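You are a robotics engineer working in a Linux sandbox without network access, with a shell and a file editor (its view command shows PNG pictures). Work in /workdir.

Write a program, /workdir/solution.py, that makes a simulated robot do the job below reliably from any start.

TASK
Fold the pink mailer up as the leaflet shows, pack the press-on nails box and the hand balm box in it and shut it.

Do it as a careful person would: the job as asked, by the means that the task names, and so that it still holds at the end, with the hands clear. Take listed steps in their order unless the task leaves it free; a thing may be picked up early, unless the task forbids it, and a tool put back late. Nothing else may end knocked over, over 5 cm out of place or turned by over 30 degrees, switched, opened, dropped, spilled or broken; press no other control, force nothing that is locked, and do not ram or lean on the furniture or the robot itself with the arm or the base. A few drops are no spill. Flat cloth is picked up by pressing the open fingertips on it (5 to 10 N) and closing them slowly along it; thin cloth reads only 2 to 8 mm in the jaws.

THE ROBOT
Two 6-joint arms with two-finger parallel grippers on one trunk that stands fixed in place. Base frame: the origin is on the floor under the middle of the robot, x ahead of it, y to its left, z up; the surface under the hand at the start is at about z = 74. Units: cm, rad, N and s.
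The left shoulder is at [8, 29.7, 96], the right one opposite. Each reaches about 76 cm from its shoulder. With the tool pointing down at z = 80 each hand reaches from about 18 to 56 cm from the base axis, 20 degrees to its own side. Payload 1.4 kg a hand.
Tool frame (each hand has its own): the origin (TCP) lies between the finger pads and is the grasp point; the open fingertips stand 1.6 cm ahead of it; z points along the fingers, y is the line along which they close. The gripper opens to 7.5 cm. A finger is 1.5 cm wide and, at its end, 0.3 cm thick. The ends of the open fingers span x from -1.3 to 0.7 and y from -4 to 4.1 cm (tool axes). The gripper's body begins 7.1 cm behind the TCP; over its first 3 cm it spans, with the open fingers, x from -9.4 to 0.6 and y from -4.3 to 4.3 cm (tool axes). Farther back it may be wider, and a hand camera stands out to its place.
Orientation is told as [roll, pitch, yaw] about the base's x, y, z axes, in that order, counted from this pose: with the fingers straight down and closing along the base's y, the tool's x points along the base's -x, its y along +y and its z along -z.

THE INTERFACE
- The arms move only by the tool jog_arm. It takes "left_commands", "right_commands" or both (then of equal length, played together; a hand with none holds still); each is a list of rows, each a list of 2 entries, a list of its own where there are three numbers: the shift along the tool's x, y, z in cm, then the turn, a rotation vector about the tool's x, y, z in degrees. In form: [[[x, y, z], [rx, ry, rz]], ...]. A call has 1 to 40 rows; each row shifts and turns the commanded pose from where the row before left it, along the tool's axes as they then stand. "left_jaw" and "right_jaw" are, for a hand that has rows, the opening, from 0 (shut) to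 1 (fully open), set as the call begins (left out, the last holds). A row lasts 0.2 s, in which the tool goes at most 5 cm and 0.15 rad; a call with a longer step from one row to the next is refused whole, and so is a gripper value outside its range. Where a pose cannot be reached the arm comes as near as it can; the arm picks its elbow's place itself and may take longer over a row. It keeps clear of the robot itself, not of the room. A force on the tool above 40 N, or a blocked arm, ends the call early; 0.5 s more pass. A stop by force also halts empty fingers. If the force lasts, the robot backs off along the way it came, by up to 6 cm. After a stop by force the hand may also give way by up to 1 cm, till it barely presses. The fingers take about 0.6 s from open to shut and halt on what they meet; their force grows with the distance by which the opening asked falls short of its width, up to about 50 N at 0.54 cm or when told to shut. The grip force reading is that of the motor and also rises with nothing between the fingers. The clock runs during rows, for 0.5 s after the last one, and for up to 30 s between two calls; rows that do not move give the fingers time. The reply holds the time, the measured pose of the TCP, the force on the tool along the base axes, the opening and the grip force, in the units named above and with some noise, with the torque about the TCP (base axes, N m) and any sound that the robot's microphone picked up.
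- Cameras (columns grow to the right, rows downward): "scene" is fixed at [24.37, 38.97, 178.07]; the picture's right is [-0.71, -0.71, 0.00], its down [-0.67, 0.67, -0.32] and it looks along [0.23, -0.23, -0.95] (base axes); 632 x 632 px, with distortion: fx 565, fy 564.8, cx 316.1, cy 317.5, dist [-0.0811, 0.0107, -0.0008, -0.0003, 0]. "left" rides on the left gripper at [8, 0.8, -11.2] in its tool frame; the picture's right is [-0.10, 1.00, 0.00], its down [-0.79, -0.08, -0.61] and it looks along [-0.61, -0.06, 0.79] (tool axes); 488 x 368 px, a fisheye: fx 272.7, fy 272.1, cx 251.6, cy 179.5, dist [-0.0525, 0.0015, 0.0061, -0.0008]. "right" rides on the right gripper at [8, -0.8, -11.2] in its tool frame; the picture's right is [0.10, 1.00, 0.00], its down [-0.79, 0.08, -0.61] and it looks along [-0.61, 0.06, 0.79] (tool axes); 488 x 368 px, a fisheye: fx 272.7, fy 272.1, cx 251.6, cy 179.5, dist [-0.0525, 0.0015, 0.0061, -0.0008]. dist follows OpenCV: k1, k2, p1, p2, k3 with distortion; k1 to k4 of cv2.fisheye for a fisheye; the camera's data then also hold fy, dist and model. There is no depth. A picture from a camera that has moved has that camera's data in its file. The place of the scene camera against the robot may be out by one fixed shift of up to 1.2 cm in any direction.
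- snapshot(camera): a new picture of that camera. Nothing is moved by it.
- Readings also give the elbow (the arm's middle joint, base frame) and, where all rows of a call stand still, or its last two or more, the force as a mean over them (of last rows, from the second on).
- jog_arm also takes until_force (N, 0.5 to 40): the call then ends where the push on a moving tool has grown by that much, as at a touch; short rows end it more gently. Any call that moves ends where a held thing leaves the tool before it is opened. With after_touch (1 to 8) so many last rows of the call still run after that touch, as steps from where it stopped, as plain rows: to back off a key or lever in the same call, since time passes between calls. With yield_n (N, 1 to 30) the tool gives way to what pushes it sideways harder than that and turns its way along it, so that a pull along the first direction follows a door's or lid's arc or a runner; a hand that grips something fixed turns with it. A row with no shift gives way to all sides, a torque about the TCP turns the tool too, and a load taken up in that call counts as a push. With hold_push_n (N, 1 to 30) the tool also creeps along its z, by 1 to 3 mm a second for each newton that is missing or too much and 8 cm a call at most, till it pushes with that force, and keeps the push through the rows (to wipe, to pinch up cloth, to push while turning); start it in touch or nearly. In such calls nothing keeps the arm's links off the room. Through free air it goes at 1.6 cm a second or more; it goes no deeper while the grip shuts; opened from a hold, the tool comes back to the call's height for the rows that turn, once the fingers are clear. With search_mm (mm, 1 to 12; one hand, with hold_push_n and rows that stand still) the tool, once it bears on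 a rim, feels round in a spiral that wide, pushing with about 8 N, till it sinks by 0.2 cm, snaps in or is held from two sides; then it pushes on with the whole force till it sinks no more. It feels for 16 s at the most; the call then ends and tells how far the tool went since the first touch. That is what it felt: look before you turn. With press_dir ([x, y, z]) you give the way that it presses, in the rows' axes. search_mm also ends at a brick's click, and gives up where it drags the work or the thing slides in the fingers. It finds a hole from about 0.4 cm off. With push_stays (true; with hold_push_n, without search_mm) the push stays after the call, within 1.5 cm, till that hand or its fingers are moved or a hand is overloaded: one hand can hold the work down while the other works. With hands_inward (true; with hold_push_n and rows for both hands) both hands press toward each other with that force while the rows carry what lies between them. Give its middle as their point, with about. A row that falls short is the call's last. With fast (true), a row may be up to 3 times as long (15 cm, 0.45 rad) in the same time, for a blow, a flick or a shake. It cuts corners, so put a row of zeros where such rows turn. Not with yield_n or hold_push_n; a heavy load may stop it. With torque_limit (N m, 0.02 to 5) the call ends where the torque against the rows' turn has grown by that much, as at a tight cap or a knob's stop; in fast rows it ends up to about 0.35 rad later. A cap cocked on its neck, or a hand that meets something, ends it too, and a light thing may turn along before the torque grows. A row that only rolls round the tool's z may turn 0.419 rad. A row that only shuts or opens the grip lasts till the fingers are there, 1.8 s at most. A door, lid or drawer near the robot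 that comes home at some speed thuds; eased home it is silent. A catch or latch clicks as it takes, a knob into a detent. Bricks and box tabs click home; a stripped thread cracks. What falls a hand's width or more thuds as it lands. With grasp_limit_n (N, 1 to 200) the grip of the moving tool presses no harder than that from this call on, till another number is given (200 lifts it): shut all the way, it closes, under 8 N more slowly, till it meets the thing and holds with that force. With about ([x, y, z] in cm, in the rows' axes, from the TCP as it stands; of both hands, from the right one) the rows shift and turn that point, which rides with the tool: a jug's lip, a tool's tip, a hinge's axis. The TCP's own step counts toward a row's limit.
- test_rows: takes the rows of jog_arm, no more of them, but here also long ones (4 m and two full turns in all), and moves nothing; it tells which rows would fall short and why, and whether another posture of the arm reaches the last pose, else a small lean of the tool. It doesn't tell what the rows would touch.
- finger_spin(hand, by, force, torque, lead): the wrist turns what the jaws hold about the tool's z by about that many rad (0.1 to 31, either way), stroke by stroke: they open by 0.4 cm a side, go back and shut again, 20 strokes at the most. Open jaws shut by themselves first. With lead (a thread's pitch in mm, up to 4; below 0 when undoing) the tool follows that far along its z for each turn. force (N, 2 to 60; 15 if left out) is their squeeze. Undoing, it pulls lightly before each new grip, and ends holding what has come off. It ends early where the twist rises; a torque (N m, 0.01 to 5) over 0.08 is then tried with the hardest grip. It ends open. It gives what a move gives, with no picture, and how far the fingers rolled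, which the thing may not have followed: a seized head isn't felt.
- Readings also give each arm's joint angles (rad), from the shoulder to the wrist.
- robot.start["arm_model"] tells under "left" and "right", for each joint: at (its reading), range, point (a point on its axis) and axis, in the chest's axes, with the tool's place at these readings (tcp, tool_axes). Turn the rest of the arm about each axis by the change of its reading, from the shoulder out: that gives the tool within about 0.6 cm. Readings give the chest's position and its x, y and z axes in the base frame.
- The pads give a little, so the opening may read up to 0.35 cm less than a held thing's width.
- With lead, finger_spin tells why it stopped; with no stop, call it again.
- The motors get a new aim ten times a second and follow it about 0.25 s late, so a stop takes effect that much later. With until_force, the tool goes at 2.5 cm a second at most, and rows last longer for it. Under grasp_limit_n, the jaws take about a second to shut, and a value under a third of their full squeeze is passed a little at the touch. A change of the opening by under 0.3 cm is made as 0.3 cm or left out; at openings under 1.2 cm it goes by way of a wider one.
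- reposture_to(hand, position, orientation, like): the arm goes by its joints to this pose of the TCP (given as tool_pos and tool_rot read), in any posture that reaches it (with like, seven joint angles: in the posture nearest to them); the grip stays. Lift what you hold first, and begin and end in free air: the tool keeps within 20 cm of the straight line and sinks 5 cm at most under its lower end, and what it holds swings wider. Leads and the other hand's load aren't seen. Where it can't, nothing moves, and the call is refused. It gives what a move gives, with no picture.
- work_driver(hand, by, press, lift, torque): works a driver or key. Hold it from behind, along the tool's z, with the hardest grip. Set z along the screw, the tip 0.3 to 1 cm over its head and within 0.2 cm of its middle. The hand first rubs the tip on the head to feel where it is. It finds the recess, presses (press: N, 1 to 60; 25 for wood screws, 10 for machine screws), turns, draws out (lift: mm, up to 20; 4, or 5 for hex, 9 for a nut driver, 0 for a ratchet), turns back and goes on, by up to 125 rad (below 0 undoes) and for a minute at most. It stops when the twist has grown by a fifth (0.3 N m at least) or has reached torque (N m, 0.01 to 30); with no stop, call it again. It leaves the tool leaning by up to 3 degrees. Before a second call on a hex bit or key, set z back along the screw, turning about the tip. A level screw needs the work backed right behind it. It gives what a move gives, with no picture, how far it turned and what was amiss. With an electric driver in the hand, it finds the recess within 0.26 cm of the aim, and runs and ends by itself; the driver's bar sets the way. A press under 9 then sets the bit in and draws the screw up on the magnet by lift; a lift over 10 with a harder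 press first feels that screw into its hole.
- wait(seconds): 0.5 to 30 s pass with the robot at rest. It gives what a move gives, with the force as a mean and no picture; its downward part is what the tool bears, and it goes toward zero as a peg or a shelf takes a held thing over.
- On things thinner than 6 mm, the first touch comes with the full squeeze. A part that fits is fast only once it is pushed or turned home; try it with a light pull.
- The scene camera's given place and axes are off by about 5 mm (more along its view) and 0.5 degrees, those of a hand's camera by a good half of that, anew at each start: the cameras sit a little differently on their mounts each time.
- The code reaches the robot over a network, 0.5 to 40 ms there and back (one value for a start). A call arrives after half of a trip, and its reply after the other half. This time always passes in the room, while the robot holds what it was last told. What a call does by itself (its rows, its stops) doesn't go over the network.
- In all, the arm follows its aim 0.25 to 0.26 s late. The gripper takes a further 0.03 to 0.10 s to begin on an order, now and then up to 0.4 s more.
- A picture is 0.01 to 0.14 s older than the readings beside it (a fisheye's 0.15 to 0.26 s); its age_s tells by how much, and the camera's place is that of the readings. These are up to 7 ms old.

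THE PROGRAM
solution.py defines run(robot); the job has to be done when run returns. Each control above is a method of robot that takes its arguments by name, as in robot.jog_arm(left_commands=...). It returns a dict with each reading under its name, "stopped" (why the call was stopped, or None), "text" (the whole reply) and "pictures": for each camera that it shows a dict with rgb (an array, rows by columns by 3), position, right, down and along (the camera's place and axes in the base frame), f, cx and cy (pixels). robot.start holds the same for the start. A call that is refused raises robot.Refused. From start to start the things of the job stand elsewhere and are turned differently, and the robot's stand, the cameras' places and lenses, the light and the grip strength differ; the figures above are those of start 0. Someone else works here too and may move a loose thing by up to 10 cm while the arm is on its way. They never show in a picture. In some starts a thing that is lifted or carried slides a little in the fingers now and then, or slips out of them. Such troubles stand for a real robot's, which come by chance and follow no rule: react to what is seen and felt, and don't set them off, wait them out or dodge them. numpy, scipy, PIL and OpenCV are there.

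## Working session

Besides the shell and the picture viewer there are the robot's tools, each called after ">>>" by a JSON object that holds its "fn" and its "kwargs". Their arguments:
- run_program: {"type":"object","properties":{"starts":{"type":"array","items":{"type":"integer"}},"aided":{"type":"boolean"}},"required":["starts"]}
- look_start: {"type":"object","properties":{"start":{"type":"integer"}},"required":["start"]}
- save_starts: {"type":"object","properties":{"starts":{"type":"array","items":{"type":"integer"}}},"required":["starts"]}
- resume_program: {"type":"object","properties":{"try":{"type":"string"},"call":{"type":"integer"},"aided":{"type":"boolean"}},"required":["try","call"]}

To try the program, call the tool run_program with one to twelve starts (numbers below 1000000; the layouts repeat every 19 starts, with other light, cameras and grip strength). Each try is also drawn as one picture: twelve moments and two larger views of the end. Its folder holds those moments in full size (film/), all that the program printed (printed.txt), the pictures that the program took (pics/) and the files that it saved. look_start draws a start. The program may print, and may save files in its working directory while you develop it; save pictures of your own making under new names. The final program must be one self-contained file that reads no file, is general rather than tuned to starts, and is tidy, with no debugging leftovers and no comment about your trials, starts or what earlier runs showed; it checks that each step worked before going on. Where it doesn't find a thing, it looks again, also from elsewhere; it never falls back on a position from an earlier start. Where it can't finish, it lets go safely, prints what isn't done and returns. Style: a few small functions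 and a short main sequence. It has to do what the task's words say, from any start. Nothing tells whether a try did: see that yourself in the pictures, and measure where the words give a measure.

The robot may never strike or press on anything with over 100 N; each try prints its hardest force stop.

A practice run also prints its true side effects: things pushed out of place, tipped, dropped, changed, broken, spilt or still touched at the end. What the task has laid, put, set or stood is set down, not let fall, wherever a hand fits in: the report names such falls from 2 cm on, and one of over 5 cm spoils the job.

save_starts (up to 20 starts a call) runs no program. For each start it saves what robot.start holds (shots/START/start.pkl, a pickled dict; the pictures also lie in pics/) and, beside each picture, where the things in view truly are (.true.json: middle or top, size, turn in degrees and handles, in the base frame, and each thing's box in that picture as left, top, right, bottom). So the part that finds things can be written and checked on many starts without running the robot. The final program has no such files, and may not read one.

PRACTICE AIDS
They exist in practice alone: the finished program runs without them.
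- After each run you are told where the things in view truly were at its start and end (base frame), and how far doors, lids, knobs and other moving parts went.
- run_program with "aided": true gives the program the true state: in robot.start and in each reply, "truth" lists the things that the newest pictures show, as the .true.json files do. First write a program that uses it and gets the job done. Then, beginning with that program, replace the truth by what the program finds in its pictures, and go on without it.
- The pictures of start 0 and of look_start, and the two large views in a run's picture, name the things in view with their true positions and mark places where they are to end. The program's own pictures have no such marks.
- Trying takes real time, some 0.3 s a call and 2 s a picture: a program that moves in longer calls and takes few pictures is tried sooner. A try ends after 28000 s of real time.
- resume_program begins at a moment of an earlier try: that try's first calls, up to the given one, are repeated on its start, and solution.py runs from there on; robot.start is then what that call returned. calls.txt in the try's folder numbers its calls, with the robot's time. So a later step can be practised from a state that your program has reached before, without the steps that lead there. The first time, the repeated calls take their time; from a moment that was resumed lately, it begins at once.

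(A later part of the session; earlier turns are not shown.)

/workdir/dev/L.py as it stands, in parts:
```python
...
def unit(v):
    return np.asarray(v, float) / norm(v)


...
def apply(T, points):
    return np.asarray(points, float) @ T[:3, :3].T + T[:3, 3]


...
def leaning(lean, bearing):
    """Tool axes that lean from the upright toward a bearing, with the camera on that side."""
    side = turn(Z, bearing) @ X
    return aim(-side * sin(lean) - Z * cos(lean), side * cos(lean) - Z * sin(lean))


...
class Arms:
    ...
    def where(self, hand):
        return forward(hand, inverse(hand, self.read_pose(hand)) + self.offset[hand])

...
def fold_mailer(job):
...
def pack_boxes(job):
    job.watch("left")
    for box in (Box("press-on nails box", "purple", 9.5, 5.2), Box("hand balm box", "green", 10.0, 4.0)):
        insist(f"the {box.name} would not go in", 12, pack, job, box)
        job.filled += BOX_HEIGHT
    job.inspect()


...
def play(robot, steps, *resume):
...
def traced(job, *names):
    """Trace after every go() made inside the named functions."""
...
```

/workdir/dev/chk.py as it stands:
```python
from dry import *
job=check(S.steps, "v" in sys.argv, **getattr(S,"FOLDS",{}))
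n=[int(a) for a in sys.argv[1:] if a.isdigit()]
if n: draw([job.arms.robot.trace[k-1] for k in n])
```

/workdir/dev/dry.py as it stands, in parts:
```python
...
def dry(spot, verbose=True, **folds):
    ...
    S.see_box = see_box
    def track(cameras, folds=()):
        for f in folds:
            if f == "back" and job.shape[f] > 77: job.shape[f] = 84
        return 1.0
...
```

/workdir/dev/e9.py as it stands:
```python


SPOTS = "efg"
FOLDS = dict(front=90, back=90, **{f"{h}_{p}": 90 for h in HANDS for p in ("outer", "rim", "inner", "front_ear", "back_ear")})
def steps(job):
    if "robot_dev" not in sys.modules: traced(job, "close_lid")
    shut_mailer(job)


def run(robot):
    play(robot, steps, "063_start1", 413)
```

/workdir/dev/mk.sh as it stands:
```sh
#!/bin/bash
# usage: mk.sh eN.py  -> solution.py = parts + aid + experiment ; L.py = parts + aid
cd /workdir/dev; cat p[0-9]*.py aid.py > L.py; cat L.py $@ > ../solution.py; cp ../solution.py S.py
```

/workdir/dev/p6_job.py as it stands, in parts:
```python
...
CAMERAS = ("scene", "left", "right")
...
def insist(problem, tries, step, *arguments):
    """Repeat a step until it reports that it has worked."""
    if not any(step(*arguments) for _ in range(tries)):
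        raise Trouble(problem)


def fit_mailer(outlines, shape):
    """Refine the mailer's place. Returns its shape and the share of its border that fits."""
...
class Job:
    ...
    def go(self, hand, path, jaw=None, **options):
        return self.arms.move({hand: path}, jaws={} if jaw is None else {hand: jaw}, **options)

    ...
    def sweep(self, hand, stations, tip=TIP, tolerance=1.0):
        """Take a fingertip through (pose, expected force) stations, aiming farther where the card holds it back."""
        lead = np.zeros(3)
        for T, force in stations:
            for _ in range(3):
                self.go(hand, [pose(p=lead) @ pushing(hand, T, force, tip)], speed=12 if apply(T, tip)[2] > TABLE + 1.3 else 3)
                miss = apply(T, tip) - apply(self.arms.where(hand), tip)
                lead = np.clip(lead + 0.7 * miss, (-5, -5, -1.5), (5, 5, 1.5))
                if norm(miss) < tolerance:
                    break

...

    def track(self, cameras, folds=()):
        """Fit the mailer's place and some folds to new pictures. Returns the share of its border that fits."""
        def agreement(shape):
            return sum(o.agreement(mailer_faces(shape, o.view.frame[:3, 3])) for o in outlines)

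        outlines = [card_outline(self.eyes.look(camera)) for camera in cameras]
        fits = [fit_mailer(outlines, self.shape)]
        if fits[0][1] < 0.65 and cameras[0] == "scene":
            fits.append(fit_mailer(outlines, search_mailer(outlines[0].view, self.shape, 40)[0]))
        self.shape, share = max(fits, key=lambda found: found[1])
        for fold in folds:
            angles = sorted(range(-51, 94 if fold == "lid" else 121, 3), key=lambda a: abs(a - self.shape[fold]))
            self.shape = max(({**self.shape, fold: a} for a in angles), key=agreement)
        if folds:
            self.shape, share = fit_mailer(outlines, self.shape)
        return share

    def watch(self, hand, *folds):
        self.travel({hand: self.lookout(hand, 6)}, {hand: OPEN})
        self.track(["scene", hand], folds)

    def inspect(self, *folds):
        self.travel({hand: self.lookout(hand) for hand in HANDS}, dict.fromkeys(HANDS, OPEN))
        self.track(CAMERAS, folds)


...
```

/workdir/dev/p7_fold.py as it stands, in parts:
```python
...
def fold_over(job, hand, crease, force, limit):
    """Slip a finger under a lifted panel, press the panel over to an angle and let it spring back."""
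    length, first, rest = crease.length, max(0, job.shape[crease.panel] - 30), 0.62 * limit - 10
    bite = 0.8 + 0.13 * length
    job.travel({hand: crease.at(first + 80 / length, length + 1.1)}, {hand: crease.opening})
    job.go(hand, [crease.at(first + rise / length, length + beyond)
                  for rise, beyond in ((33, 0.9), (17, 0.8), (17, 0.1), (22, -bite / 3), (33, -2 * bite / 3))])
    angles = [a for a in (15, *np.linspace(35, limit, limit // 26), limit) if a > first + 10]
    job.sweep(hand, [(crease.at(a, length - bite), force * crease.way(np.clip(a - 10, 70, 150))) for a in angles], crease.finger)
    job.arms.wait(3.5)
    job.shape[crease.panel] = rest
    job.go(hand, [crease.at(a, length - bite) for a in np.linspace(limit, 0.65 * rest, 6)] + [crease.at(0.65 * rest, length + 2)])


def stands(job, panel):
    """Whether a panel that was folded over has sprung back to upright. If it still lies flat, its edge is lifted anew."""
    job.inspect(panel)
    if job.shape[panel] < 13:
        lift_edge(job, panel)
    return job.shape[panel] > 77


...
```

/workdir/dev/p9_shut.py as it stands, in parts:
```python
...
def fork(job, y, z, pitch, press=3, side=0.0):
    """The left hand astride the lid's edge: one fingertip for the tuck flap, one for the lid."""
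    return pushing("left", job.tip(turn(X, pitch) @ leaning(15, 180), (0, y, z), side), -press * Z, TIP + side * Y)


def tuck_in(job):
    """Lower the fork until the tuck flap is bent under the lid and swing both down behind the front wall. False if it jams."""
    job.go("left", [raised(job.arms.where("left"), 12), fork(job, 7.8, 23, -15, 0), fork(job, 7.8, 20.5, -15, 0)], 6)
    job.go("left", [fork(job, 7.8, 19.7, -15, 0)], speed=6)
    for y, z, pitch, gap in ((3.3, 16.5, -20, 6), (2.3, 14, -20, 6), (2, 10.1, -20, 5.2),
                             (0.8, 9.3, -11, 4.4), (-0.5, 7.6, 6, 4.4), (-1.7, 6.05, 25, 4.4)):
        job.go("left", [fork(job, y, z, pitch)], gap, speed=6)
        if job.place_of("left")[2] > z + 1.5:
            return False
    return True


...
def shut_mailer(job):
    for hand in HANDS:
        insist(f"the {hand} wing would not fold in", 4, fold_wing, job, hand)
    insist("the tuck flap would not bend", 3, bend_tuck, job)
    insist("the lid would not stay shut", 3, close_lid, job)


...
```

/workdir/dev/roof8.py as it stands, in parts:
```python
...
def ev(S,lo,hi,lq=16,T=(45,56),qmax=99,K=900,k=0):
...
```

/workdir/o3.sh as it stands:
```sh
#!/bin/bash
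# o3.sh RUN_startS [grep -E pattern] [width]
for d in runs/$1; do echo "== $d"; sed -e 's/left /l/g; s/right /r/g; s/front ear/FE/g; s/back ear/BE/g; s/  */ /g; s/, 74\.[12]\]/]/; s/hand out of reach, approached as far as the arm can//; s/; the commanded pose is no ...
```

```bash
cd /workdir/dev; cat > roof9.py <<'EOF'
from roof8 import *
ev([(7.7,19.8,-9,6),(3.3,16.5,-20,6),(2.3,14,-20,6)]+tail2,-14,19)
ev([(7.7,20,-9,6),(3.5,16.7,-18,6),(2.3,14,-20,6)]+tail2,-14,19)
EOF
python3 roof9.py; python3 - <<'EOF'
s=open('p9_shut.py').read()
s=s.replace("leaning(15, 180), (0, y, z)","leaning(28, 180), (0, y, z)")
s=s.replace('''fork(job, 7.8, 23, -15, 0), fork(job, 7.8, 20.5, -15, 0)], 6)
    job.go("left", [fork(job, 7.8, 19.7, -15, 0)], speed=6)
    for y, z, pitch, gap in ((3.3, 16.5, -20, 6), (2.3, 14, -20, 6), (2, 10.1, -20, 5.2),''','''fork(job, 7.7, 23, 0, 0)], 6)
    for y, z, pitch, gap in ((7.7, 20.4, -9, 6), (3.3, 16.5, -20, 6), (2.3, 14, -20, 6), (2, 10.1, -20, 5.2),''')
open('p9_shut.py','w').write(s)
s=open('p6_job.py').read()
s=s.replace('''                miss = apply(T, tip) - apply(self.arms.where(hand), tip)
''','''                miss = apply(T, tip) - apply(self.arms.where(hand), tip)
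                miss -= unit(force) * min(0, miss @ unit(force))
''')
old=s[s.index("        for fold in folds:\n"):s.index("        return share\n\n    def watch")]
s=s.replace(old,'''        for fold in folds * 2:
            expected = self.shape[fold]
            angles = sorted(range(-51, 94 if fold == "lid" else 121, 3), key=lambda a: abs(a - expected))
            self.shape, share = fit_mailer(outlines, max(({**self.shape, fold: a} for a in angles), key=agreement))
            if abs(self.shape[fold] - expected) < 7:
                break
''')
s=s.replace('''"""Fit the mailer's place and some folds to new pictures. Returns the share of its border that fits."""''','''"""Fit the mailer's place, and a fold if one is named, to new pictures. Returns the share of its border that fits."""''')
s=s.replace("def track(self, cameras, folds=()):","def track(self, cameras, fold=None):").replace("for fold in folds * 2:","for _ in range(2 if fold else 0):")
s=s.replace("def watch(self, hand, *folds):","def watch(self, hand, fold=None):").replace("def inspect(self, *folds):","def inspect(self, fold=None):").replace('hand], folds)','hand], fold)').replace("self.track(CAMERAS, folds)","self.track(CAMERAS, fold)")
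open('p6_job.py','w').write(s)
s=open('p7_fold.py').read()
s=s.replace("    return job.shape[panel] > 77\n","    return job.shape[panel] > 82\n").replace("limit // 26","limit // 22")
open('p7_fold.py','w').write(s)
s=open('dry.py').read()
s=s.replace('''    def track(cameras, folds=()):
        for f in folds:
            if f == "back"''','''    def track(cameras, f=None):
        if 1:
            if f == "back"''')
open('dry.py','w').write(s)
s=open('e9.py').read()
s=s.replace("    shut_mailer(job)\n",'''    job.shape.update({"left wing": 99, "right wing": 99})
    insist("the tuck flap would not bend", 3, bend_tuck, job)
    insist("the lid would not stay shut", 3, close_lid, job)
''').replace('"063_start1", 413','"064_start1", 477')
open('e9.py','w').write(s)
EOF
grep -n "folds" p6_job.py; ./mk.sh e9.py && python3 chk.py | cut -c1-200
```

```text
-12:0.16/5.7 -9:0.78/4.7 -6:1.00/4.3 -3:1.00/4.0 0:1.00/3.6 3:1.00/3.3 6:1.00/2.8 9:0.99/2.5 12:0.81/2.1 15:0.49/1.9 18:0.23/1.7
-12:0.12/5.7 -9:0.70/4.8 -6:0.99/4.4 -3:1.00/4.1 0:1.00/3.7 3:1.00/3.3 6:1.00/2.9 9:0.96/2.5 12:0.84/2.2 15:0.44/1.8 18:0.16/1.6
#48 logged:1>bend_tuck:12(1) R>right wing:fing=0.4g14 rJ4=6.5g
#54 logged:1>bend_tuck:15(1) R>right wing:fing=0.1g0
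#94 close_lid:3>tuck_in:5(1) L>tuck:fing=2.5g2 L>tuck:body=2.5g2 L>lid:body=1.0g0 L>lid:fing=5.5g0 L>tuck:motor=0.9g0
#116 logged:1>close_lid:6(1) L>tuck:body=1.0g1
time 56
```

```bash
cd /workdir/dev; cat > e8.py <<'EOF'


def steps(job):
    fold_mailer(job)
    pack_boxes(job)
    if "robot_dev" not in sys.modules: traced(job, "close_lid")
    shut_mailer(job)


def run(robot):
    play(robot, steps)
EOF
./mk.sh e8.py && python3 chk.py | grep -E "plate|J[0-9]|hands|table|time|Error|line" | cut -c1-200; cat > ../o5.sh <<'EOF'
#!/bin/bash
# one line per start: failed attempts, stops, troubles
cd /workdir; ./o3.sh "$1" 'FAIL|TROUBLE|!!|Error|DONE|thud' 400 | sed 's/| est.*//; s/stopped in row [0-9]* //; s/the held thing lthe tool \[\]/LEFT/' | cut -c1-130 | awk '/^==/{printf "\n%s ",$2; next}{printf "%s; ",$0}' | sed 's/@@ //g; s/FAIL //g; s/t=[0-9.]* //g; s/nip_edge //g; s/runs\///; s/ ;/;/g'; echo
EOF
chmod +x ../o5.sh
```

```text
#269 stands:2>inspect:1>travel:7(1) hands=1.7a
#293 fold_front_ear:2>swing_flap:16>travel:8(1) lJ6=8.9b
#295 fold_front_ear:2>swing_flap:16>travel:9(1) lJ6=8.9b
#500 fold_back_ear:5>fold_over:11(2) hands=2.1b
#1139 fold_wing:2>swing_flap:22(1) lJ6=9.9a
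time 492
```

>>> {"fn": "run_program", "kwargs": {"starts": [5,8,11,12,13,15,16,18], "aided": true}}

```text
start 5: the program ran to its end; ended at 651 s after 523 calls; force stops 0; side effects: none; picture: runs/065_start5/film.png
truly, at the start (base frame, cm): pink mailer middle [22.4, 12.5, 74.1], turned -80.0 degrees; press-on nails box middle [55.6, -18.8, 75.6], turned -180.0 degrees; pink mailer inside top [22.8, 12.6, 74.3], turned -80.0 degrees; hand balm box middle [55.7, -28.1, 75.6], turned -180.0 degrees; pink mailer back wall middle [30.9, 14.1, 74.1], turned to -0.0 degrees (shut 90.0, open 0.0); pink mailer right back ear middle [32.7, 2.7, 74.1], turned to 0.0 degrees (shut 90.0, open 0.0); pink mailer lid middle [39.1, 15.5, 74.1], turned to -0.0 degrees (shut 90.0, open 0.0); pink mailer right lid wing middle [41.0, 5.4, 74.1], turned to 0.0 degrees (shut 90.0, open 0.0); guest towel middle [23.6, -44.0, 76.1], its own corners [[19.2, -39.2, 74.3], [25.2, -45.5, 74.6], [31.5, -54.0, 74.6], [28.8, -33.4, 74.5]], 35% lying open; pink mailer right outer wall middle [24.6, 0.5, 74.1], turned to -0.0 degrees (shut 90.0, open 0.0); pink mailer right wall top middle [25.2, -2.7, 74.1], turned to 0.0 degrees (shut 90.0, open 0.0); pink mailer left back ear middle [28.7, 25.3, 74.1], turned to 0.0 degrees (shut 90.0, open 0.0); pink mailer tuck flap middle [47.0, 17.0, 74.1], turned to -0.0 degrees (shut 90.0, open 0.0); pink mailer left lid wing middle [37.4, 25.7, 74.1], turned to 0.0 degrees (shut 90.0, open 0.0); pink mailer right inner wall middle [25.7, -5.8, 74.1], turned to 0.0 degrees (shut 90.0, open 0.0); pink mailer front wall middle [14.0, 11.0, 74.1], turned to 0.0 degrees (shut 90.0, open 0.0)
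truly, at the end (base frame, cm): pink mailer middle [33.2, 13.2, 74.1], turned -96.0 degrees; press-on nails box middle [32.6, 13.9, 75.1], turned -96.0 degrees; pink mailer inside top [33.6, 13.2, 74.3], turned -96.0 degrees; hand balm box middle [32.4, 14.0, 76.8], turned -96.0 degrees; pink mailer left lid wing middle [38.9, 22.9, 85.5], turned to 16.2 degrees (shut 90.0, open 0.0); pink mailer right lid wing middle [37.2, 2.4, 85.5], turned to 0.3 degrees (shut 90.0, open 0.0); pink mailer left wall top middle [34.2, 22.2, 80.0], turned to 80.6 degrees (shut 90.0, open 0.0); pink mailer right wall top middle [32.1, 4.3, 80.0], turned to 81.4 degrees (shut 90.0, open 0.0); pink mailer left outer wall middle [34.2, 22.5, 77.1], turned to 89.6 degrees (shut 90.0, open 0.0); pink mailer left inner wall middle [34.1, 21.8, 77.2], turned to 98.6 degrees (shut 90.0, open 0.0); pink mailer right outer wall middle [32.1, 4.0, 77.1], turned to 89.6 degrees (shut 90.0, open 0.0); pink mailer right inner wall middle [32.2, 4.7, 77.2], turned to 97.8 degrees (shut 90.0, open 0.0); pink mailer tuck flap middle [38.0, 12.7, 93.4], turned to -1.3 degrees (shut 90.0, open 0.0); pink mailer lid middle [38.4, 12.7, 85.4], turned to 2.4 degrees (shut 90.0, open 0.0); pink mailer front wall middle [27.5, 13.9, 77.0], turned to 89.8 degrees (shut 90.0, open 0.0); pink mailer back wall middle [38.7, 12.6, 77.1], turned to 90.9 degrees (shut 90.0, open 0.0)
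truly, parts that move: pink mailer back wall turns from 90 (shut) to 0 (open) degrees: -0 at the start, -0 to 91.3 on the way, 90.9 at the end; pink mailer right back ear turns from 90 (shut) to 0 (open) degrees: 0 at the start, 0 to 172 on the way, 89.5 at the end; pink mailer lid turns from 90 (shut) to 0 (open) degrees: -0 at the start, -3 to 15.9 on the way, 2.4 at the end; pink mailer right lid wing turns from 90 (shut) to 0 (open) degrees: 0 at the start, 0 to 0.3 on the way, 0.3 at the end; pink mailer right outer wall turns from 90 (shut) to 0 (open) degrees: -0 at the start, -0.1 to 90.7 on the way, 89.6 at the end; pink mailer right wall top turns from 90 (shut) to 0 (open) degrees: 0 at the start, 0 to 98.9 on the way, 81.4 at the end; pink mailer left back ear turns from 90 (shut) to 0 (open) degrees: 0 at the start, 0 to 172 on the way, 89.5 at the end; pink mailer tuck flap turns from 90 (shut) to 0 (open) degrees: -0 at the start, -1.3 to 0.6 on the way, -1.3 at the end

start 8: the program ran to its end; ended at 675 s after 574 calls; force stops 0; side effects: none; picture: runs/065_start8/film.png
truly, at the start (base frame, cm): pink mailer middle [26.1, 8.5, 74.1], turned -93.0 degrees; press-on nails box middle [46.8, -28.3, 75.6], turned -105.0 degrees; pink mailer inside top [26.5, 8.5, 74.3], turned -93.0 degrees; hand balm box middle [55.8, -30.7, 75.6], turned -105.0 degrees; guest towel middle [23.6, -49.0, 76.1], its own corners [[19.2, -44.2, 74.3], [25.2, -50.5, 74.6], [31.5, -59.0, 74.6], [28.8, -38.4, 74.5]], 35% lying open; pink mailer back wall middle [34.7, 8.0, 74.1], turned to -0.0 degrees (shut 90.0, open 0.0); pink mailer front wall middle [17.6, 8.9, 74.1], turned to 0.0 degrees (shut 90.0, open 0.0); pink mailer left outer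 wall middle [26.8, 20.7, 74.1], turned to -0.0 degrees (shut 90.0, open 0.0); pink mailer right outer wall middle [25.5, -3.7, 74.1], turned to -0.0 degrees (shut 90.0, open 0.0); pink mailer left back ear middle [35.1, 19.5, 74.1], turned to 0.0 degrees (shut 90.0, open 0.0); pink mailer left front ear middle [18.3, 20.4, 74.1], turned to -0.0 degrees (shut 90.0, open 0.0); pink mailer right back ear middle [33.9, -3.4, 74.1], turned to 0.0 degrees (shut 90.0, open 0.0); pink mailer right front ear middle [17.1, -2.5, 74.1], turned to -0.0 degrees (shut 90.0, open 0.0); pink mailer left wall top middle [26.9, 24.0, 74.1], turned to 0.0 degrees (shut 90.0, open 0.0); pink mailer right wall top middle [25.3, -7.0, 74.1], turned to 0.0 degrees (shut 90.0, open 0.0); pink mailer lid middle [43.1, 7.6, 74.1], turned to -0.0 degrees (shut 90.0, open 0.0)
truly, at the end (base frame, cm): pink mailer middle [33.9, 13.4, 74.1], turned -86.0 degrees; press-on nails box middle [33.9, 14.3, 75.1], turned -85.0 degrees; hand balm box middle [34.1, 14.7, 76.8], turned -84.0 degrees; pink mailer right wall top middle [34.6, 4.4, 80.0], turned to 81.0 degrees (shut 90.0, open 0.0); pink mailer right lid wing middle [34.2, 5.5, 81.5], turned to 99.5 degrees (shut 90.0, open 0.0); pink mailer left wall top middle [33.2, 22.4, 80.0], turned to 81.4 degrees (shut 90.0, open 0.0); pink mailer left lid wing middle [33.1, 21.2, 81.5], turned to 99.9 degrees (shut 90.0, open 0.0); pink mailer right outer wall middle [34.6, 4.0, 77.1], turned to 89.6 degrees (shut 90.0, open 0.0); pink mailer right inner wall middle [34.5, 4.8, 77.2], turned to 98.2 degrees (shut 90.0, open 0.0); pink mailer left outer wall middle [33.2, 22.7, 77.1], turned to 89.6 degrees (shut 90.0, open 0.0); pink mailer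 left inner wall middle [33.2, 22.0, 77.2], turned to 97.9 degrees (shut 90.0, open 0.0); pink mailer tuck flap middle [28.0, 12.9, 85.6], turned to 51.0 degrees (shut 90.0, open 0.0); pink mailer lid middle [34.9, 13.4, 83.1], turned to 53.4 degrees (shut 90.0, open 0.0); pink mailer front wall middle [28.3, 12.9, 77.0], turned to 90.8 degrees (shut 90.0, open 0.0); staff t-shirt middle [30.6, 63.8, 79.0], its own corners (two of the hem, then the upper outer ends) [[34.9, 73.8, 74.6], [33.1, 70.5, 74.5], [26.6, 73.5, 77.5], [28.1, 73.5, 74.8]], the middle of its top edge [28.4, 58.0, 82.2], 12% lying open; wash tub middle [30.0, 63.5, 78.0], turned 0.0 degrees
truly, parts that move: pink mailer back wall turns from 90 (shut) to 0 (open) degrees: -0 at the start, -0 to 91.3 on the way, 91.2 at the end; pink mailer front wall turns from 90 (shut) to 0 (open) degrees: 0 at the start, 0 to 159.7 on the way, 90.8 at the end; pink mailer left outer wall turns from 90 (shut) to 0 (open) degrees: -0 at the start, -0.1 to 90.8 on the way, 89.6 at the end; pink mailer right outer wall turns from 90 (shut) to 0 (open) degrees: -0 at the start, -0.1 to 90.8 on the way, 89.6 at the end; pink mailer left back ear turns from 90 (shut) to 0 (open) degrees: 0 at the start, 0 to 172 on the way, 89.5 at the end; pink mailer left front ear turns from 90 (shut) to 0 (open) degrees: -0 at the start, -74 to 172 on the way, 89.5 at the end; pink mailer right back ear turns from 90 (shut) to 0 (open) degrees: 0 at the start, 0 to 172 on the way, 89.5 at the end; pink mailer right front ear turns from 90 (shut) to 0 (open) degrees: -0 at the start, -74 to 172 on the way, 89.5 at the end

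start 11: the program ran to its end; ended at 667 s after 546 calls; force stops 0; side effects: none; picture: runs/065_start11/film.png
truly, at the start (base frame, cm): pink mailer middle [29.3, 7.1, 74.1], turned -67.0 degrees; press-on nails box middle [42.4, -19.4, 75.6], turned -154.0 degrees; pink mailer inside top [29.7, 7.3, 74.3], turned -67.0 degrees; hand balm box middle [46.5, -27.8, 75.6], turned -154.0 degrees; guest towel middle [23.6, -49.0, 76.1], its own corners [[19.2, -44.2, 74.3], [25.2, -50.5, 74.6], [31.5, -59.0, 74.6], [28.8, -38.4, 74.5]], 35% lying open; pink mailer front wall middle [21.5, 3.8, 74.1], turned to 0.0 degrees (shut 90.0, open 0.0); pink mailer left outer wall middle [24.5, 18.4, 74.1], turned to -0.0 degrees (shut 90.0, open 0.0); pink mailer back wall middle [37.2, 10.5, 74.1], turned to -0.0 degrees (shut 90.0, open 0.0); pink mailer left front ear middle [17.0, 14.4, 74.1], turned to -0.0 degrees (shut 90.0, open 0.0); pink mailer right front ear middle [26.1, -6.7, 74.1], turned to -0.0 degrees (shut 90.0, open 0.0); pink mailer right outer wall middle [34.1, -4.1, 74.1], turned to -0.0 degrees (shut 90.0, open 0.0); pink mailer left wall top middle [23.2, 21.4, 74.1], turned to 0.0 degrees (shut 90.0, open 0.0); pink mailer left back ear middle [32.5, 21.0, 74.1], turned to 0.0 degrees (shut 90.0, open 0.0); pink mailer right wall top middle [35.4, -7.1, 74.1], turned to 0.0 degrees (shut 90.0, open 0.0); pink mailer right back ear middle [41.6, -0.1, 74.1], turned to 0.0 degrees (shut 90.0, open 0.0); pink mailer left inner wall middle [21.9, 24.3, 74.1], turned to 0.0 degrees (shut 90.0, open 0.0)
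truly, at the end (base frame, cm): pink mailer middle [35.4, 17.2, 74.1], turned -77.0 degrees; press-on nails box middle [35.3, 17.9, 75.1], turned -76.0 degrees; pink mailer inside top [35.8, 17.3, 74.3], turned -77.0 degrees; hand balm box middle [35.6, 18.4, 76.8], turned -76.0 degrees; pink mailer left lid wing middle [37.2, 25.7, 85.6], turned to 100.0 degrees (shut 90.0, open 0.0); pink mailer right lid wing middle [40.7, 10.5, 85.6], turned to 100.8 degrees (shut 90.0, open 0.0); pink mailer right wall top middle [37.4, 8.4, 80.0], turned to 80.5 degrees (shut 90.0, open 0.0); pink mailer left wall top middle [33.4, 26.0, 80.0], turned to 81.2 degrees (shut 90.0, open 0.0); pink mailer right outer wall middle [37.5, 8.1, 77.1], turned to 89.6 degrees (shut 90.0, open 0.0); pink mailer right inner wall middle [37.3, 8.8, 77.2], turned to 98.7 degrees (shut 90.0, open 0.0); pink mailer left outer wall middle [33.3, 26.3, 77.1], turned to 89.6 degrees (shut 90.0, open 0.0); pink mailer left inner wall middle [33.5, 25.7, 77.2], turned to 98.0 degrees (shut 90.0, open 0.0); pink mailer tuck flap middle [41.3, 18.6, 93.5], turned to -1.1 degrees (shut 90.0, open 0.0); pink mailer front wall middle [29.8, 16.0, 77.0], turned to 89.4 degrees (shut 90.0, open 0.0); pink mailer lid middle [41.0, 18.5, 85.4], turned to -2.6 degrees (shut 90.0, open 0.0); order board middle [44.4, -23.5, 74.4], turned -154.0 degrees
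truly, parts that move: pink mailer front wall turns from 90 (shut) to 0 (open) degrees: 0 at the start, 0 to 160.1 on the way, 89.4 at the end; pink mailer left outer wall turns from 90 (shut) to 0 (open) degrees: -0 at the start, -0.1 to 90.7 on the way, 89.6 at the end; pink mailer back wall turns from 90 (shut) to 0 (open) degrees: -0 at the start, -0 to 91.3 on the way, 90.7 at the end; pink mailer left front ear turns from 90 (shut) to 0 (open) degrees: -0 at the start, -75.3 to 172 on the way, 89.5 at the end; pink mailer right front ear turns from 90 (shut) to 0 (open) degrees: -0 at the start, -75.3 to 172 on the way, 89.5 at the end; pink mailer right outer wall turns from 90 (shut) to 0 (open) degrees: -0 at the start, -0.2 to 90.7 on the way, 89.6 at the end; pink mailer left wall top turns from 90 (shut) to 0 (open) degrees: 0 at the start, 0 to 98.4 on the way, 81.2 at the end; pink mailer left back ear turns from 90 (shut) to 0 (open) degrees: 0 at the start, 0 to 172 on the way, 89.5 at the end

start 12: the program ran to its end; ended at 663 s after 556 calls; force stops 0; side effects: none; picture: runs/065_start12/film.png
truly, at the start (base frame, cm): pink mailer middle [38.9, 15.9, 74.1], turned -80.0 degrees; press-on nails box middle [49.1, -14.3, 75.6], turned -118.0 degrees; pink mailer inside top [39.3, 16.0, 74.3], turned -80.0 degrees; hand balm box middle [57.3, -18.7, 75.6], turned -118.0 degrees; pink mailer front wall middle [30.5, 14.4, 74.1], turned to 0.0 degrees (shut 90.0, open 0.0); guest towel middle [33.6, -44.0, 76.1], its own corners [[29.2, -39.2, 74.3], [35.2, -45.5, 74.6], [41.5, -54.0, 74.6], [38.8, -33.4, 74.5]], 35% lying open; pink mailer left front ear middle [28.5, 25.7, 74.1], turned to -0.0 degrees (shut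 90.0, open 0.0); pink mailer left outer wall middle [36.7, 28.0, 74.1], turned to -0.0 degrees (shut 90.0, open 0.0); pink mailer back wall middle [47.3, 17.5, 74.1], turned to -0.0 degrees (shut 90.0, open 0.0); pink mailer left wall top middle [36.1, 31.2, 74.1], turned to 0.0 degrees (shut 90.0, open 0.0); pink mailer left back ear middle [45.1, 28.7, 74.1], turned to 0.0 degrees (shut 90.0, open 0.0); pink mailer right front ear middle [32.6, 3.1, 74.1], turned to -0.0 degrees (shut 90.0, open 0.0); pink mailer left inner wall middle [35.5, 34.3, 74.1], turned to 0.0 degrees (shut 90.0, open 0.0); pink mailer right outer wall middle [41.1, 3.9, 74.1], turned to -0.0 degrees (shut 90.0, open 0.0); pink mailer right back ear middle [49.2, 6.1, 74.1], turned to 0.0 degrees (shut 90.0, open 0.0); pink mailer right wall top middle [41.6, 0.7, 74.1], turned to 0.0 degrees (shut 90.0, open 0.0)
truly, at the end (base frame, cm): pink mailer middle [35.1, 13.3, 74.1], turned -89.0 degrees; press-on nails box middle [35.4, 14.3, 75.1], turned -88.0 degrees; hand balm box middle [35.8, 14.9, 76.8], turned -90.0 degrees; pink mailer right wall top middle [35.2, 4.3, 80.0], turned to 80.7 degrees (shut 90.0, open 0.0); pink mailer right lid wing middle [34.9, 5.4, 81.5], turned to 99.5 degrees (shut 90.0, open 0.0); pink mailer right outer wall middle [35.2, 3.9, 77.1], turned to 89.6 degrees (shut 90.0, open 0.0); pink mailer left wall top middle [35.0, 22.3, 80.0], turned to 81.6 degrees (shut 90.0, open 0.0); pink mailer left lid wing middle [34.7, 21.1, 81.5], turned to 100.0 degrees (shut 90.0, open 0.0); pink mailer right inner wall middle [35.1, 4.6, 77.2], turned to 98.5 degrees (shut 90.0, open 0.0); pink mailer left outer wall middle [34.9, 22.6, 77.1], turned to 89.6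 degrees (shut 90.0, open 0.0); pink mailer left inner wall middle [35.0, 21.9, 77.2], turned to 97.6 degrees (shut 90.0, open 0.0); pink mailer lid middle [36.1, 13.3, 83.1], turned to 53.4 degrees (shut 90.0, open 0.0); pink mailer tuck flap middle [29.1, 13.2, 85.8], turned to 46.8 degrees (shut 90.0, open 0.0); pink mailer front wall middle [29.4, 13.2, 77.0], turned to 90.8 degrees (shut 90.0, open 0.0); order board middle [53.1, -16.4, 74.4], turned -118.0 degrees; staff t-shirt middle [40.6, 68.8, 79.0], its own corners (two of the hem, then the upper outer ends) [[44.9, 78.8, 74.6], [43.1, 75.5, 74.5], [36.6, 78.5, 77.5], [38.1, 78.5, 74.8]], the middle of its top edge [38.4, 63.0, 82.2], 12% lying open
truly, parts that move: pink mailer front wall turns from 90 (shut) to 0 (open) degrees: 0 at the start, 0 to 159.7 on the way, 90.8 at the end; pink mailer left front ear turns from 90 (shut) to 0 (open) degrees: -0 at the start, -73.9 to 172 on the way, 89.5 at the end; pink mailer left outer wall turns from 90 (shut) to 0 (open) degrees: -0 at the start, -0.1 to 90.7 on the way, 89.6 at the end; pink mailer back wall turns from 90 (shut) to 0 (open) degrees: -0 at the start, -0 to 91.3 on the way, 91.2 at the end; pink mailer left wall top turns from 90 (shut) to 0 (open) degrees: 0 at the start, -0.5 to 98.7 on the way, 81.6 at the end; pink mailer left back ear turns from 90 (shut) to 0 (open) degrees: 0 at the start, 0 to 172 on the way, 89.5 at the end; pink mailer right front ear turns from 90 (shut) to 0 (open) degrees: -0 at the start, -73.9 to 172 on the way, 89.5 at the end; pink mailer left inner wall turns from 90 (shut) to 0 (open) degrees: 0 at the start, 0 to 103.2 on the way, 97.6 at the end

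start 13: the program ran to its end; ended at 739 s after 607 calls; force stops 0; side effects: none; picture: runs/065_start13/film.png
truly, at the start (base frame, cm): pink mailer middle [25.3, 19.0, 74.1], turned -73.0 degrees; press-on nails box middle [43.3, -13.6, 75.6], turned -115.0 degrees; pink mailer inside top [25.6, 19.1, 74.3], turned -73.0 degrees; hand balm box middle [51.8, -17.5, 75.6], turned -115.0 degrees; guest towel middle [23.6, -44.0, 76.1], its own corners [[19.2, -39.2, 74.3], [25.2, -45.5, 74.6], [31.5, -54.0, 74.6], [28.8, -33.4, 74.5]], 35% lying open; pink mailer back wall middle [33.5, 21.5, 74.1], turned to -0.0 degrees (shut 90.0, open 0.0); pink mailer right outer wall middle [28.8, 7.3, 74.1], turned to -0.0 degrees (shut 90.0, open 0.0); pink mailer right back ear middle [36.6, 10.4, 74.1], turned to 0.0 degrees (shut 90.0, open 0.0); pink mailer right wall top middle [29.7, 4.2, 74.1], turned to 0.0 degrees (shut 90.0, open 0.0); pink mailer front wall middle [17.1, 16.5, 74.1], turned to 0.0 degrees (shut 90.0, open 0.0); pink mailer right front ear middle [20.5, 5.6, 74.1], turned to -0.0 degrees (shut 90.0, open 0.0); pink mailer right inner wall middle [30.7, 1.1, 74.1], turned to 0.0 degrees (shut 90.0, open 0.0); pink mailer lid middle [41.5, 23.9, 74.1], turned to -0.0 degrees (shut 90.0, open 0.0); pink mailer right lid wing middle [44.6, 14.0, 74.1], turned to 0.0 degrees (shut 90.0, open 0.0); pink mailer left back ear middle [30.0, 32.4, 74.1], turned to 0.0 degrees (shut 90.0, open 0.0); pink mailer left outer wall middle [21.7, 30.7, 74.1], turned to -0.0 degrees (shut 90.0, open 0.0)
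truly, at the end (base frame, cm): pink mailer right wall top middle [37.6, 7.9, 80.0], turned to 81.3 degrees (shut 90.0, open 0.0); pink mailer left wall top middle [34.6, 25.7, 80.0], turned to 81.3 degrees (shut 90.0, open 0.0); pink mailer right outer wall middle [37.6, 7.6, 77.1], turned to 89.6 degrees (shut 90.0, open 0.0); pink mailer left outer wall middle [34.5, 26.0, 77.1], turned to 89.6 degrees (shut 90.0, open 0.0); pink mailer right inner wall middle [37.5, 8.3, 77.2], turned to 97.9 degrees (shut 90.0, open 0.0); pink mailer left inner wall middle [34.7, 25.3, 77.2], turned to 97.9 degrees (shut 90.0, open 0.0); pink mailer front wall middle [30.5, 15.8, 77.0], turned to 89.4 degrees (shut 90.0, open 0.0); pink mailer lid middle [36.1, 16.8, 79.7], turned to 91.5 degrees (shut 90.0, open 0.0); order board middle [47.4, -15.5, 74.4], turned -115.0 degrees; staff t-shirt middle [30.6, 68.8, 79.0], its own corners (two of the hem, then the upper outer ends) [[34.9, 78.8, 74.6], [33.1, 75.5, 74.5], [26.6, 78.5, 77.5], [28.1, 78.5, 74.8]], the middle of its top edge [28.4, 63.0, 82.2], 12% lying open; wash tub middle [30.0, 68.5, 78.0], turned 0.0 degrees; guest towel middle [23.6, -44.0, 76.1], its own corners [[19.2, -39.2, 74.3], [25.2, -45.5, 74.6], [31.5, -54.0, 74.6], [28.8, -33.4, 74.5]], 35% lying open
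truly, parts that move: pink mailer back wall turns from 90 (shut) to 0 (open) degrees: -0 at the start, -0 to 91.3 on the way, 90.9 at the end; pink mailer right outer wall turns from 90 (shut) to 0 (open) degrees: -0 at the start, -0.1 to 90.8 on the way, 89.6 at the end; pink mailer right back ear turns from 90 (shut) to 0 (open) degrees: 0 at the start, 0 to 172 on the way, 89.5 at the end; pink mailer right wall top turns from 90 (shut) to 0 (open) degrees: 0 at the start, 0 to 98.4 on the way, 81.3 at the end; pink mailer front wall turns from 90 (shut) to 0 (open) degrees: 0 at the start, 0 to 150 on the way, 89.4 at the end; pink mailer right front ear turns from 90 (shut) to 0 (open) degrees: -0 at the start, -39.5 to 172 on the way, 89.5 at the end; pink mailer right inner wall turns from 90 (shut) to 0 (open) degrees: 0 at the start, 0 to 108.7 on the way, 97.9 at the end; pink mailer lid turns from 90 (shut) to 0 (open) degrees: -0 at the start, -19.4 to 91.5 on the way, 91.5 at the end

start 15: the program ran to its end; ended at 822 s after 669 calls; force stops 0; side effects: none; picture: runs/065_start15/film.png
truly, at the start (base frame, cm): pink mailer middle [30.2, 20.7, 74.1], turned -66.0 degrees; press-on nails box middle [40.7, -21.2, 75.6], turned 86.0 degrees; pink mailer inside top [30.6, 20.9, 74.3], turned -66.0 degrees; hand balm box middle [31.5, -20.6, 75.6], turned 86.0 degrees; pink mailer front wall middle [22.4, 17.2, 74.1], turned to 0.0 degrees (shut 90.0, open 0.0); pink mailer right outer wall middle [35.2, 9.5, 74.1], turned to -0.0 degrees (shut 90.0, open 0.0); pink mailer right front ear middle [27.3, 6.8, 74.1], turned to -0.0 degrees (shut 90.0, open 0.0); pink mailer back wall middle [38.0, 24.2, 74.1], turned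 to -0.0 degrees (shut 90.0, open 0.0); order board middle [36.2, -20.9, 74.4], turned 86.0 degrees; pink mailer right wall top middle [36.6, 6.6, 74.1], turned to 0.0 degrees (shut 90.0, open 0.0); pink mailer right back ear middle [42.6, 13.7, 74.1], turned to 0.0 degrees (shut 90.0, open 0.0); pink mailer left outer wall middle [25.2, 31.9, 74.1], turned to -0.0 degrees (shut 90.0, open 0.0); pink mailer left front ear middle [17.8, 27.7, 74.1], turned to -0.0 degrees (shut 90.0, open 0.0); pink mailer right inner wall middle [37.9, 3.7, 74.1], turned to 0.0 degrees (shut 90.0, open 0.0); pink mailer left back ear middle [33.2, 34.6, 74.1], turned to 0.0 degrees (shut 90.0, open 0.0); pink mailer left wall top middle [23.9, 34.8, 74.1], turned to 0.0 degrees (shut 90.0, open 0.0)
truly, at the end (base frame, cm): pink mailer middle [39.2, 14.2, 74.1], turned -87.0 degrees; press-on nails box middle [39.2, 15.0, 75.1], turned 92.0 degrees; hand balm box middle [38.6, 14.8, 76.8], turned 92.0 degrees; pink mailer left lid wing middle [38.6, 22.0, 81.5], turned to 99.7 degrees (shut 90.0, open 0.0); pink mailer left wall top middle [38.8, 23.2, 80.0], turned to 83.3 degrees (shut 90.0, open 0.0); pink mailer right lid wing middle [39.4, 6.3, 81.5], turned to 99.6 degrees (shut 90.0, open 0.0); pink mailer right wall top middle [39.7, 5.1, 80.0], turned to 79.1 degrees (shut 90.0, open 0.0); pink mailer left outer wall middle [38.8, 23.5, 77.1], turned to 89.6 degrees (shut 90.0, open 0.0); pink mailer left inner wall middle [38.8, 22.8, 77.2], turned to 95.9 degrees (shut 90.0, open 0.0); pink mailer right outer wall middle [39.7, 4.8, 77.1], turned to 89.6 degrees (shut 90.0, open 0.0); pink mailer right inner wall middle [39.7, 5.5, 77.2], turned to 100.1 degrees (shut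 90.0, open 0.0); pink mailer tuck flap middle [33.4, 13.9, 85.7], turned to 49.7 degrees (shut 90.0, open 0.0); order board middle [36.2, -20.9, 74.4], turned 86.0 degrees; pink mailer lid middle [40.3, 14.2, 83.1], turned to 53.4 degrees (shut 90.0, open 0.0); pink mailer front wall middle [33.6, 13.9, 77.0], turned to 90.8 degrees (shut 90.0, open 0.0); pink mailer back wall middle [44.8, 14.4, 77.1], turned to 91.2 degrees (shut 90.0, open 0.0)
truly, parts that move: pink mailer front wall turns from 90 (shut) to 0 (open) degrees: 0 at the start, 0 to 146.9 on the way, 90.8 at the end; pink mailer right outer wall turns from 90 (shut) to 0 (open) degrees: -0 at the start, -2 to 91.2 on the way, 89.6 at the end; pink mailer right front ear turns from 90 (shut) to 0 (open) degrees: -0 at the start, -27.9 to 172 on the way, 89.5 at the end; pink mailer back wall turns from 90 (shut) to 0 (open) degrees: -0 at the start, -0.1 to 91.3 on the way, 91.2 at the end; pink mailer right wall top turns from 90 (shut) to 0 (open) degrees: 0 at the start, -0.1 to 98.8 on the way, 79.1 at the end; pink mailer right back ear turns from 90 (shut) to 0 (open) degrees: 0 at the start, 0 to 172 on the way, 89.7 at the end; pink mailer left outer wall turns from 90 (shut) to 0 (open) degrees: -0 at the start, -0.1 to 91 on the way, 89.6 at the end; pink mailer left front ear turns from 90 (shut) to 0 (open) degrees: -0 at the start, -27.9 to 172 on the way, 89.5 at the end

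start 16: the program ran to its end; ended at 543 s after 393 calls; force stops 1, the hardest at 40 N; side effects: none; picture: runs/065_start16/film.png
truly, at the start (base frame, cm): pink mailer middle [33.1, 16.2, 74.1], turned -129.0 degrees; press-on nails box middle [60.0, -24.6, 75.6], turned -6.0 degrees; pink mailer inside top [33.4, 15.9, 74.3], turned -129.0 degrees; hand balm box middle [61.0, -15.4, 75.6], turned -6.0 degrees; guest towel middle [28.6, -44.0, 76.1], its own corners [[24.2, -39.2, 74.3], [30.2, -45.5, 74.6], [36.5, -54.0, 74.6], [33.8, -33.4, 74.5]], 35% lying open; pink mailer right outer wall middle [25.4, 6.7, 74.1], turned to -0.0 degrees (shut 90.0, open 0.0); pink mailer back wall middle [39.8, 10.8, 74.1], turned to -0.0 degrees (shut 90.0, open 0.0); pink mailer right back ear middle [32.4, 2.0, 74.1], turned to 0.0 degrees (shut 90.0, open 0.0); pink mailer front wall middle [26.5, 21.5, 74.1], turned to 0.0 degrees (shut 90.0, open 0.0); pink mailer right wall top middle [23.4, 4.1, 74.1], turned to 0.0 degrees (shut 90.0, open 0.0); pink mailer right front ear middle [19.3, 12.6, 74.1], turned to -0.0 degrees (shut 90.0, open 0.0); pink mailer right inner wall middle [21.4, 1.7, 74.1], turned to 0.0 degrees (shut 90.0, open 0.0); pink mailer lid middle [46.3, 5.5, 74.1], turned to -0.0 degrees (shut 90.0, open 0.0); pink mailer left outer wall middle [40.8, 25.7, 74.1], turned to -0.0 degrees (shut 90.0, open 0.0); pink mailer right lid wing middle [39.8, -2.6, 74.1], turned to 0.0 degrees (shut 90.0, open 0.0); pink mailer left back ear middle [46.9, 19.8, 74.1], turned to 0.0 degrees (shut 90.0, open 0.0)
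truly, at the end (base frame, cm): pink mailer middle [44.5, 8.6, 74.2], turned -91.0 degrees; press-on nails box middle [60.0, -24.6, 75.6], turned -6.0 degrees; pink mailer inside top [44.9, 8.6, 74.3], turned -91.0 degrees; hand balm box middle [61.0, -15.4, 75.6], turned -6.0 degrees; pink mailer left inner wall middle [44.8, 27.1, 75.1], turned to 19.0 degrees (shut 90.0, open 0.0); pink mailer left front ear middle [41.2, 17.3, 77.1], turned to 98.4 degrees (shut 90.0, open 0.0); pink mailer left wall top middle [44.7, 24.1, 74.2], turned to -0.2 degrees (shut 90.0, open 0.0); pink mailer right front ear middle [41.0, 0.1, 77.1], turned to 99.9 degrees (shut 90.0, open 0.0); pink mailer right inner wall middle [44.3, -10.0, 74.8], turned to 12.4 degrees (shut 90.0, open 0.0); pink mailer left outer wall middle [44.7, 20.9, 74.2], turned to 0.3 degrees (shut 90.0, open 0.0); pink mailer right wall top middle [44.3, -6.9, 74.2], turned to 1.3 degrees (shut 90.0, open 0.0); pink mailer right outer wall middle [44.4, -3.6, 74.1], turned to -0.0 degrees (shut 90.0, open 0.0); pink mailer left back ear middle [51.0, 17.6, 77.8], turned to 87.9 degrees (shut 90.0, open 0.0); pink mailer right back ear middle [50.8, 0.0, 77.8], turned to 100.5 degrees (shut 90.0, open 0.0); pink mailer front wall middle [38.6, 8.7, 77.0], turned to 84.8 degrees (shut 90.0, open 0.0); pink mailer left lid wing middle [59.3, 18.8, 81.1], turned to -0.1 degrees (shut 90.0, open 0.0)
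truly, parts that move: pink mailer right outer wall turns from 90 (shut) to 0 (open) degrees: -0 at the start, -0.2 to 2.4 on the way, -0 at the end; pink mailer back wall turns from 90 (shut) to 0 (open) degrees: -0 at the start, -0.1 to 73.3 on the way, 37.6 at the end; pink mailer right back ear turns from 90 (shut) to 0 (open) degrees: 0 at the start, 0 to 172 on the way, 100.5 at the end; pink mailer front wall turns from 90 (shut) to 0 (open) degrees: 0 at the start, 0 to 147 on the way, 84.8 at the end; pink mailer right wall top turns from 90 (shut) to 0 (open) degrees: 0 at the start, -0.2 to 5.8 on the way, 1.3 at the end; pink mailer right front ear turns from 90 (shut) to 0 (open) degrees: -0 at the start, -27.9 to 172 on the way, 99.9 at the end; pink mailer right inner wall turns from 90 (shut) to 0 (open) degrees: 0 at the start, 0 to 36.6 on the way, 12.4 at the end; pink mailer lid turns from 90 (shut) to 0 (open) degrees: -0 at the start, -0.1 to 0.2 on the way, -0.1 at the end

start 18: the program ran to its end; ended at 473 s after 373 calls; force stops 0; side effects: none; picture: runs/065_start18/film.png
truly, at the start (base frame, cm): pink mailer middle [27.5, 16.4, 74.1], turned -116.0 degrees; press-on nails box middle [45.8, -12.5, 75.6], turned -135.0 degrees; pink mailer inside top [27.9, 16.2, 74.3], turned -116.0 degrees; hand balm box middle [52.4, -19.1, 75.6], turned -135.0 degrees; pink mailer back wall middle [35.2, 12.6, 74.1], turned to -0.0 degrees (shut 90.0, open 0.0); pink mailer left back ear middle [40.1, 23.0, 74.1], turned to 0.0 degrees (shut 90.0, open 0.0); pink mailer lid middle [42.8, 8.9, 74.1], turned to -0.0 degrees (shut 90.0, open 0.0); pink mailer left lid wing middle [47.4, 18.1, 74.1], turned to 0.0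 degrees (shut 90.0, open 0.0); pink mailer left outer wall middle [32.9, 27.4, 74.1], turned to -0.0 degrees (shut 90.0, open 0.0); guest towel middle [28.6, -39.0, 76.1], its own corners [[24.2, -34.2, 74.3], [30.2, -40.5, 74.6], [36.5, -49.0, 74.6], [33.8, -28.4, 74.5]], 35% lying open; pink mailer left wall top middle [34.3, 30.3, 74.1], turned to 0.0 degrees (shut 90.0, open 0.0); pink mailer right back ear middle [30.1, 2.3, 74.1], turned to 0.0 degrees (shut 90.0, open 0.0); pink mailer left inner wall middle [35.7, 33.1, 74.1], turned to 0.0 degrees (shut 90.0, open 0.0); pink mailer front wall middle [19.9, 20.1, 74.1], turned to 0.0 degrees (shut 90.0, open 0.0); pink mailer right lid wing middle [38.3, -0.4, 74.1], turned to 0.0 degrees (shut 90.0, open 0.0); pink mailer tuck flap middle [50.0, 5.4, 74.1], turned to -0.0 degrees (shut 90.0, open 0.0)
truly, at the end (base frame, cm): pink mailer middle [39.5, 16.5, 74.1], turned -87.0 degrees; press-on nails box middle [45.8, -12.5, 75.6], turned -135.0 degrees; hand balm box middle [52.4, -19.1, 75.6], turned -135.0 degrees; pink mailer right front ear middle [36.4, 7.5, 77.2], turned to 91.5 degrees (shut 90.0, open 0.0); pink mailer left wall top middle [39.1, 25.5, 80.1], turned to 73.7 degrees (shut 90.0, open 0.0); pink mailer left front ear middle [35.6, 25.4, 77.2], turned to 89.8 degrees (shut 90.0, open 0.0); pink mailer left inner wall middle [39.1, 25.2, 77.3], turned to 105.3 degrees (shut 90.0, open 0.0); pink mailer left outer wall middle [39.1, 25.9, 77.1], turned to 89.8 degrees (shut 90.0, open 0.0); pink mailer right back ear middle [43.5, 7.8, 77.2], turned to 91.2 degrees (shut 90.0, open 0.0); pink mailer left back ear middle [42.7, 25.7, 77.2], turned to 89.9 degrees (shut 90.0, open 0.0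); pink mailer front wall middle [33.5, 16.3, 77.0], turned to 82.9 degrees (shut 90.0, open 0.0); pink mailer right outer wall middle [40.1, 4.3, 74.2], turned to 0.1 degrees (shut 90.0, open 0.0); pink mailer left lid wing middle [46.3, 27.2, 85.4], turned to 0.0 degrees (shut 90.0, open 0.0); pink mailer right wall top middle [40.3, 1.1, 74.2], turned to 1.1 degrees (shut 90.0, open 0.0); pink mailer right lid wing middle [47.2, 6.6, 85.4], turned to 1.3 degrees (shut 90.0, open 0.0); pink mailer right inner wall middle [40.4, -2.0, 74.8], turned to 11.3 degrees (shut 90.0, open 0.0)
truly, parts that move: pink mailer back wall turns from 90 (shut) to 0 (open) degrees: -0 at the start, -0.1 to 88.2 on the way, 82.6 at the end; pink mailer left back ear turns from 90 (shut) to 0 (open) degrees: 0 at the start, 0 to 172 on the way, 89.9 at the end; pink mailer lid turns from 90 (shut) to 0 (open) degrees: -0 at the start, -0 to 0.1 on the way, -0 at the end; pink mailer left lid wing turns from 90 (shut) to 0 (open) degrees: 0 at the start, 0 to 0.2 on the way, 0 at the end; pink mailer left outer wall turns from 90 (shut) to 0 (open) degrees: -0 at the start, -0.1 to 90.9 on the way, 89.8 at the end; pink mailer left wall top turns from 90 (shut) to 0 (open) degrees: 0 at the start, -0.7 to 82.1 on the way, 73.7 at the end; pink mailer right back ear turns from 90 (shut) to 0 (open) degrees: 0 at the start, 0 to 172 on the way, 91.2 at the end; pink mailer left inner wall turns from 90 (shut) to 0 (open) degrees: 0 at the start, 0 to 107.2 on the way, 105.3 at the end
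```

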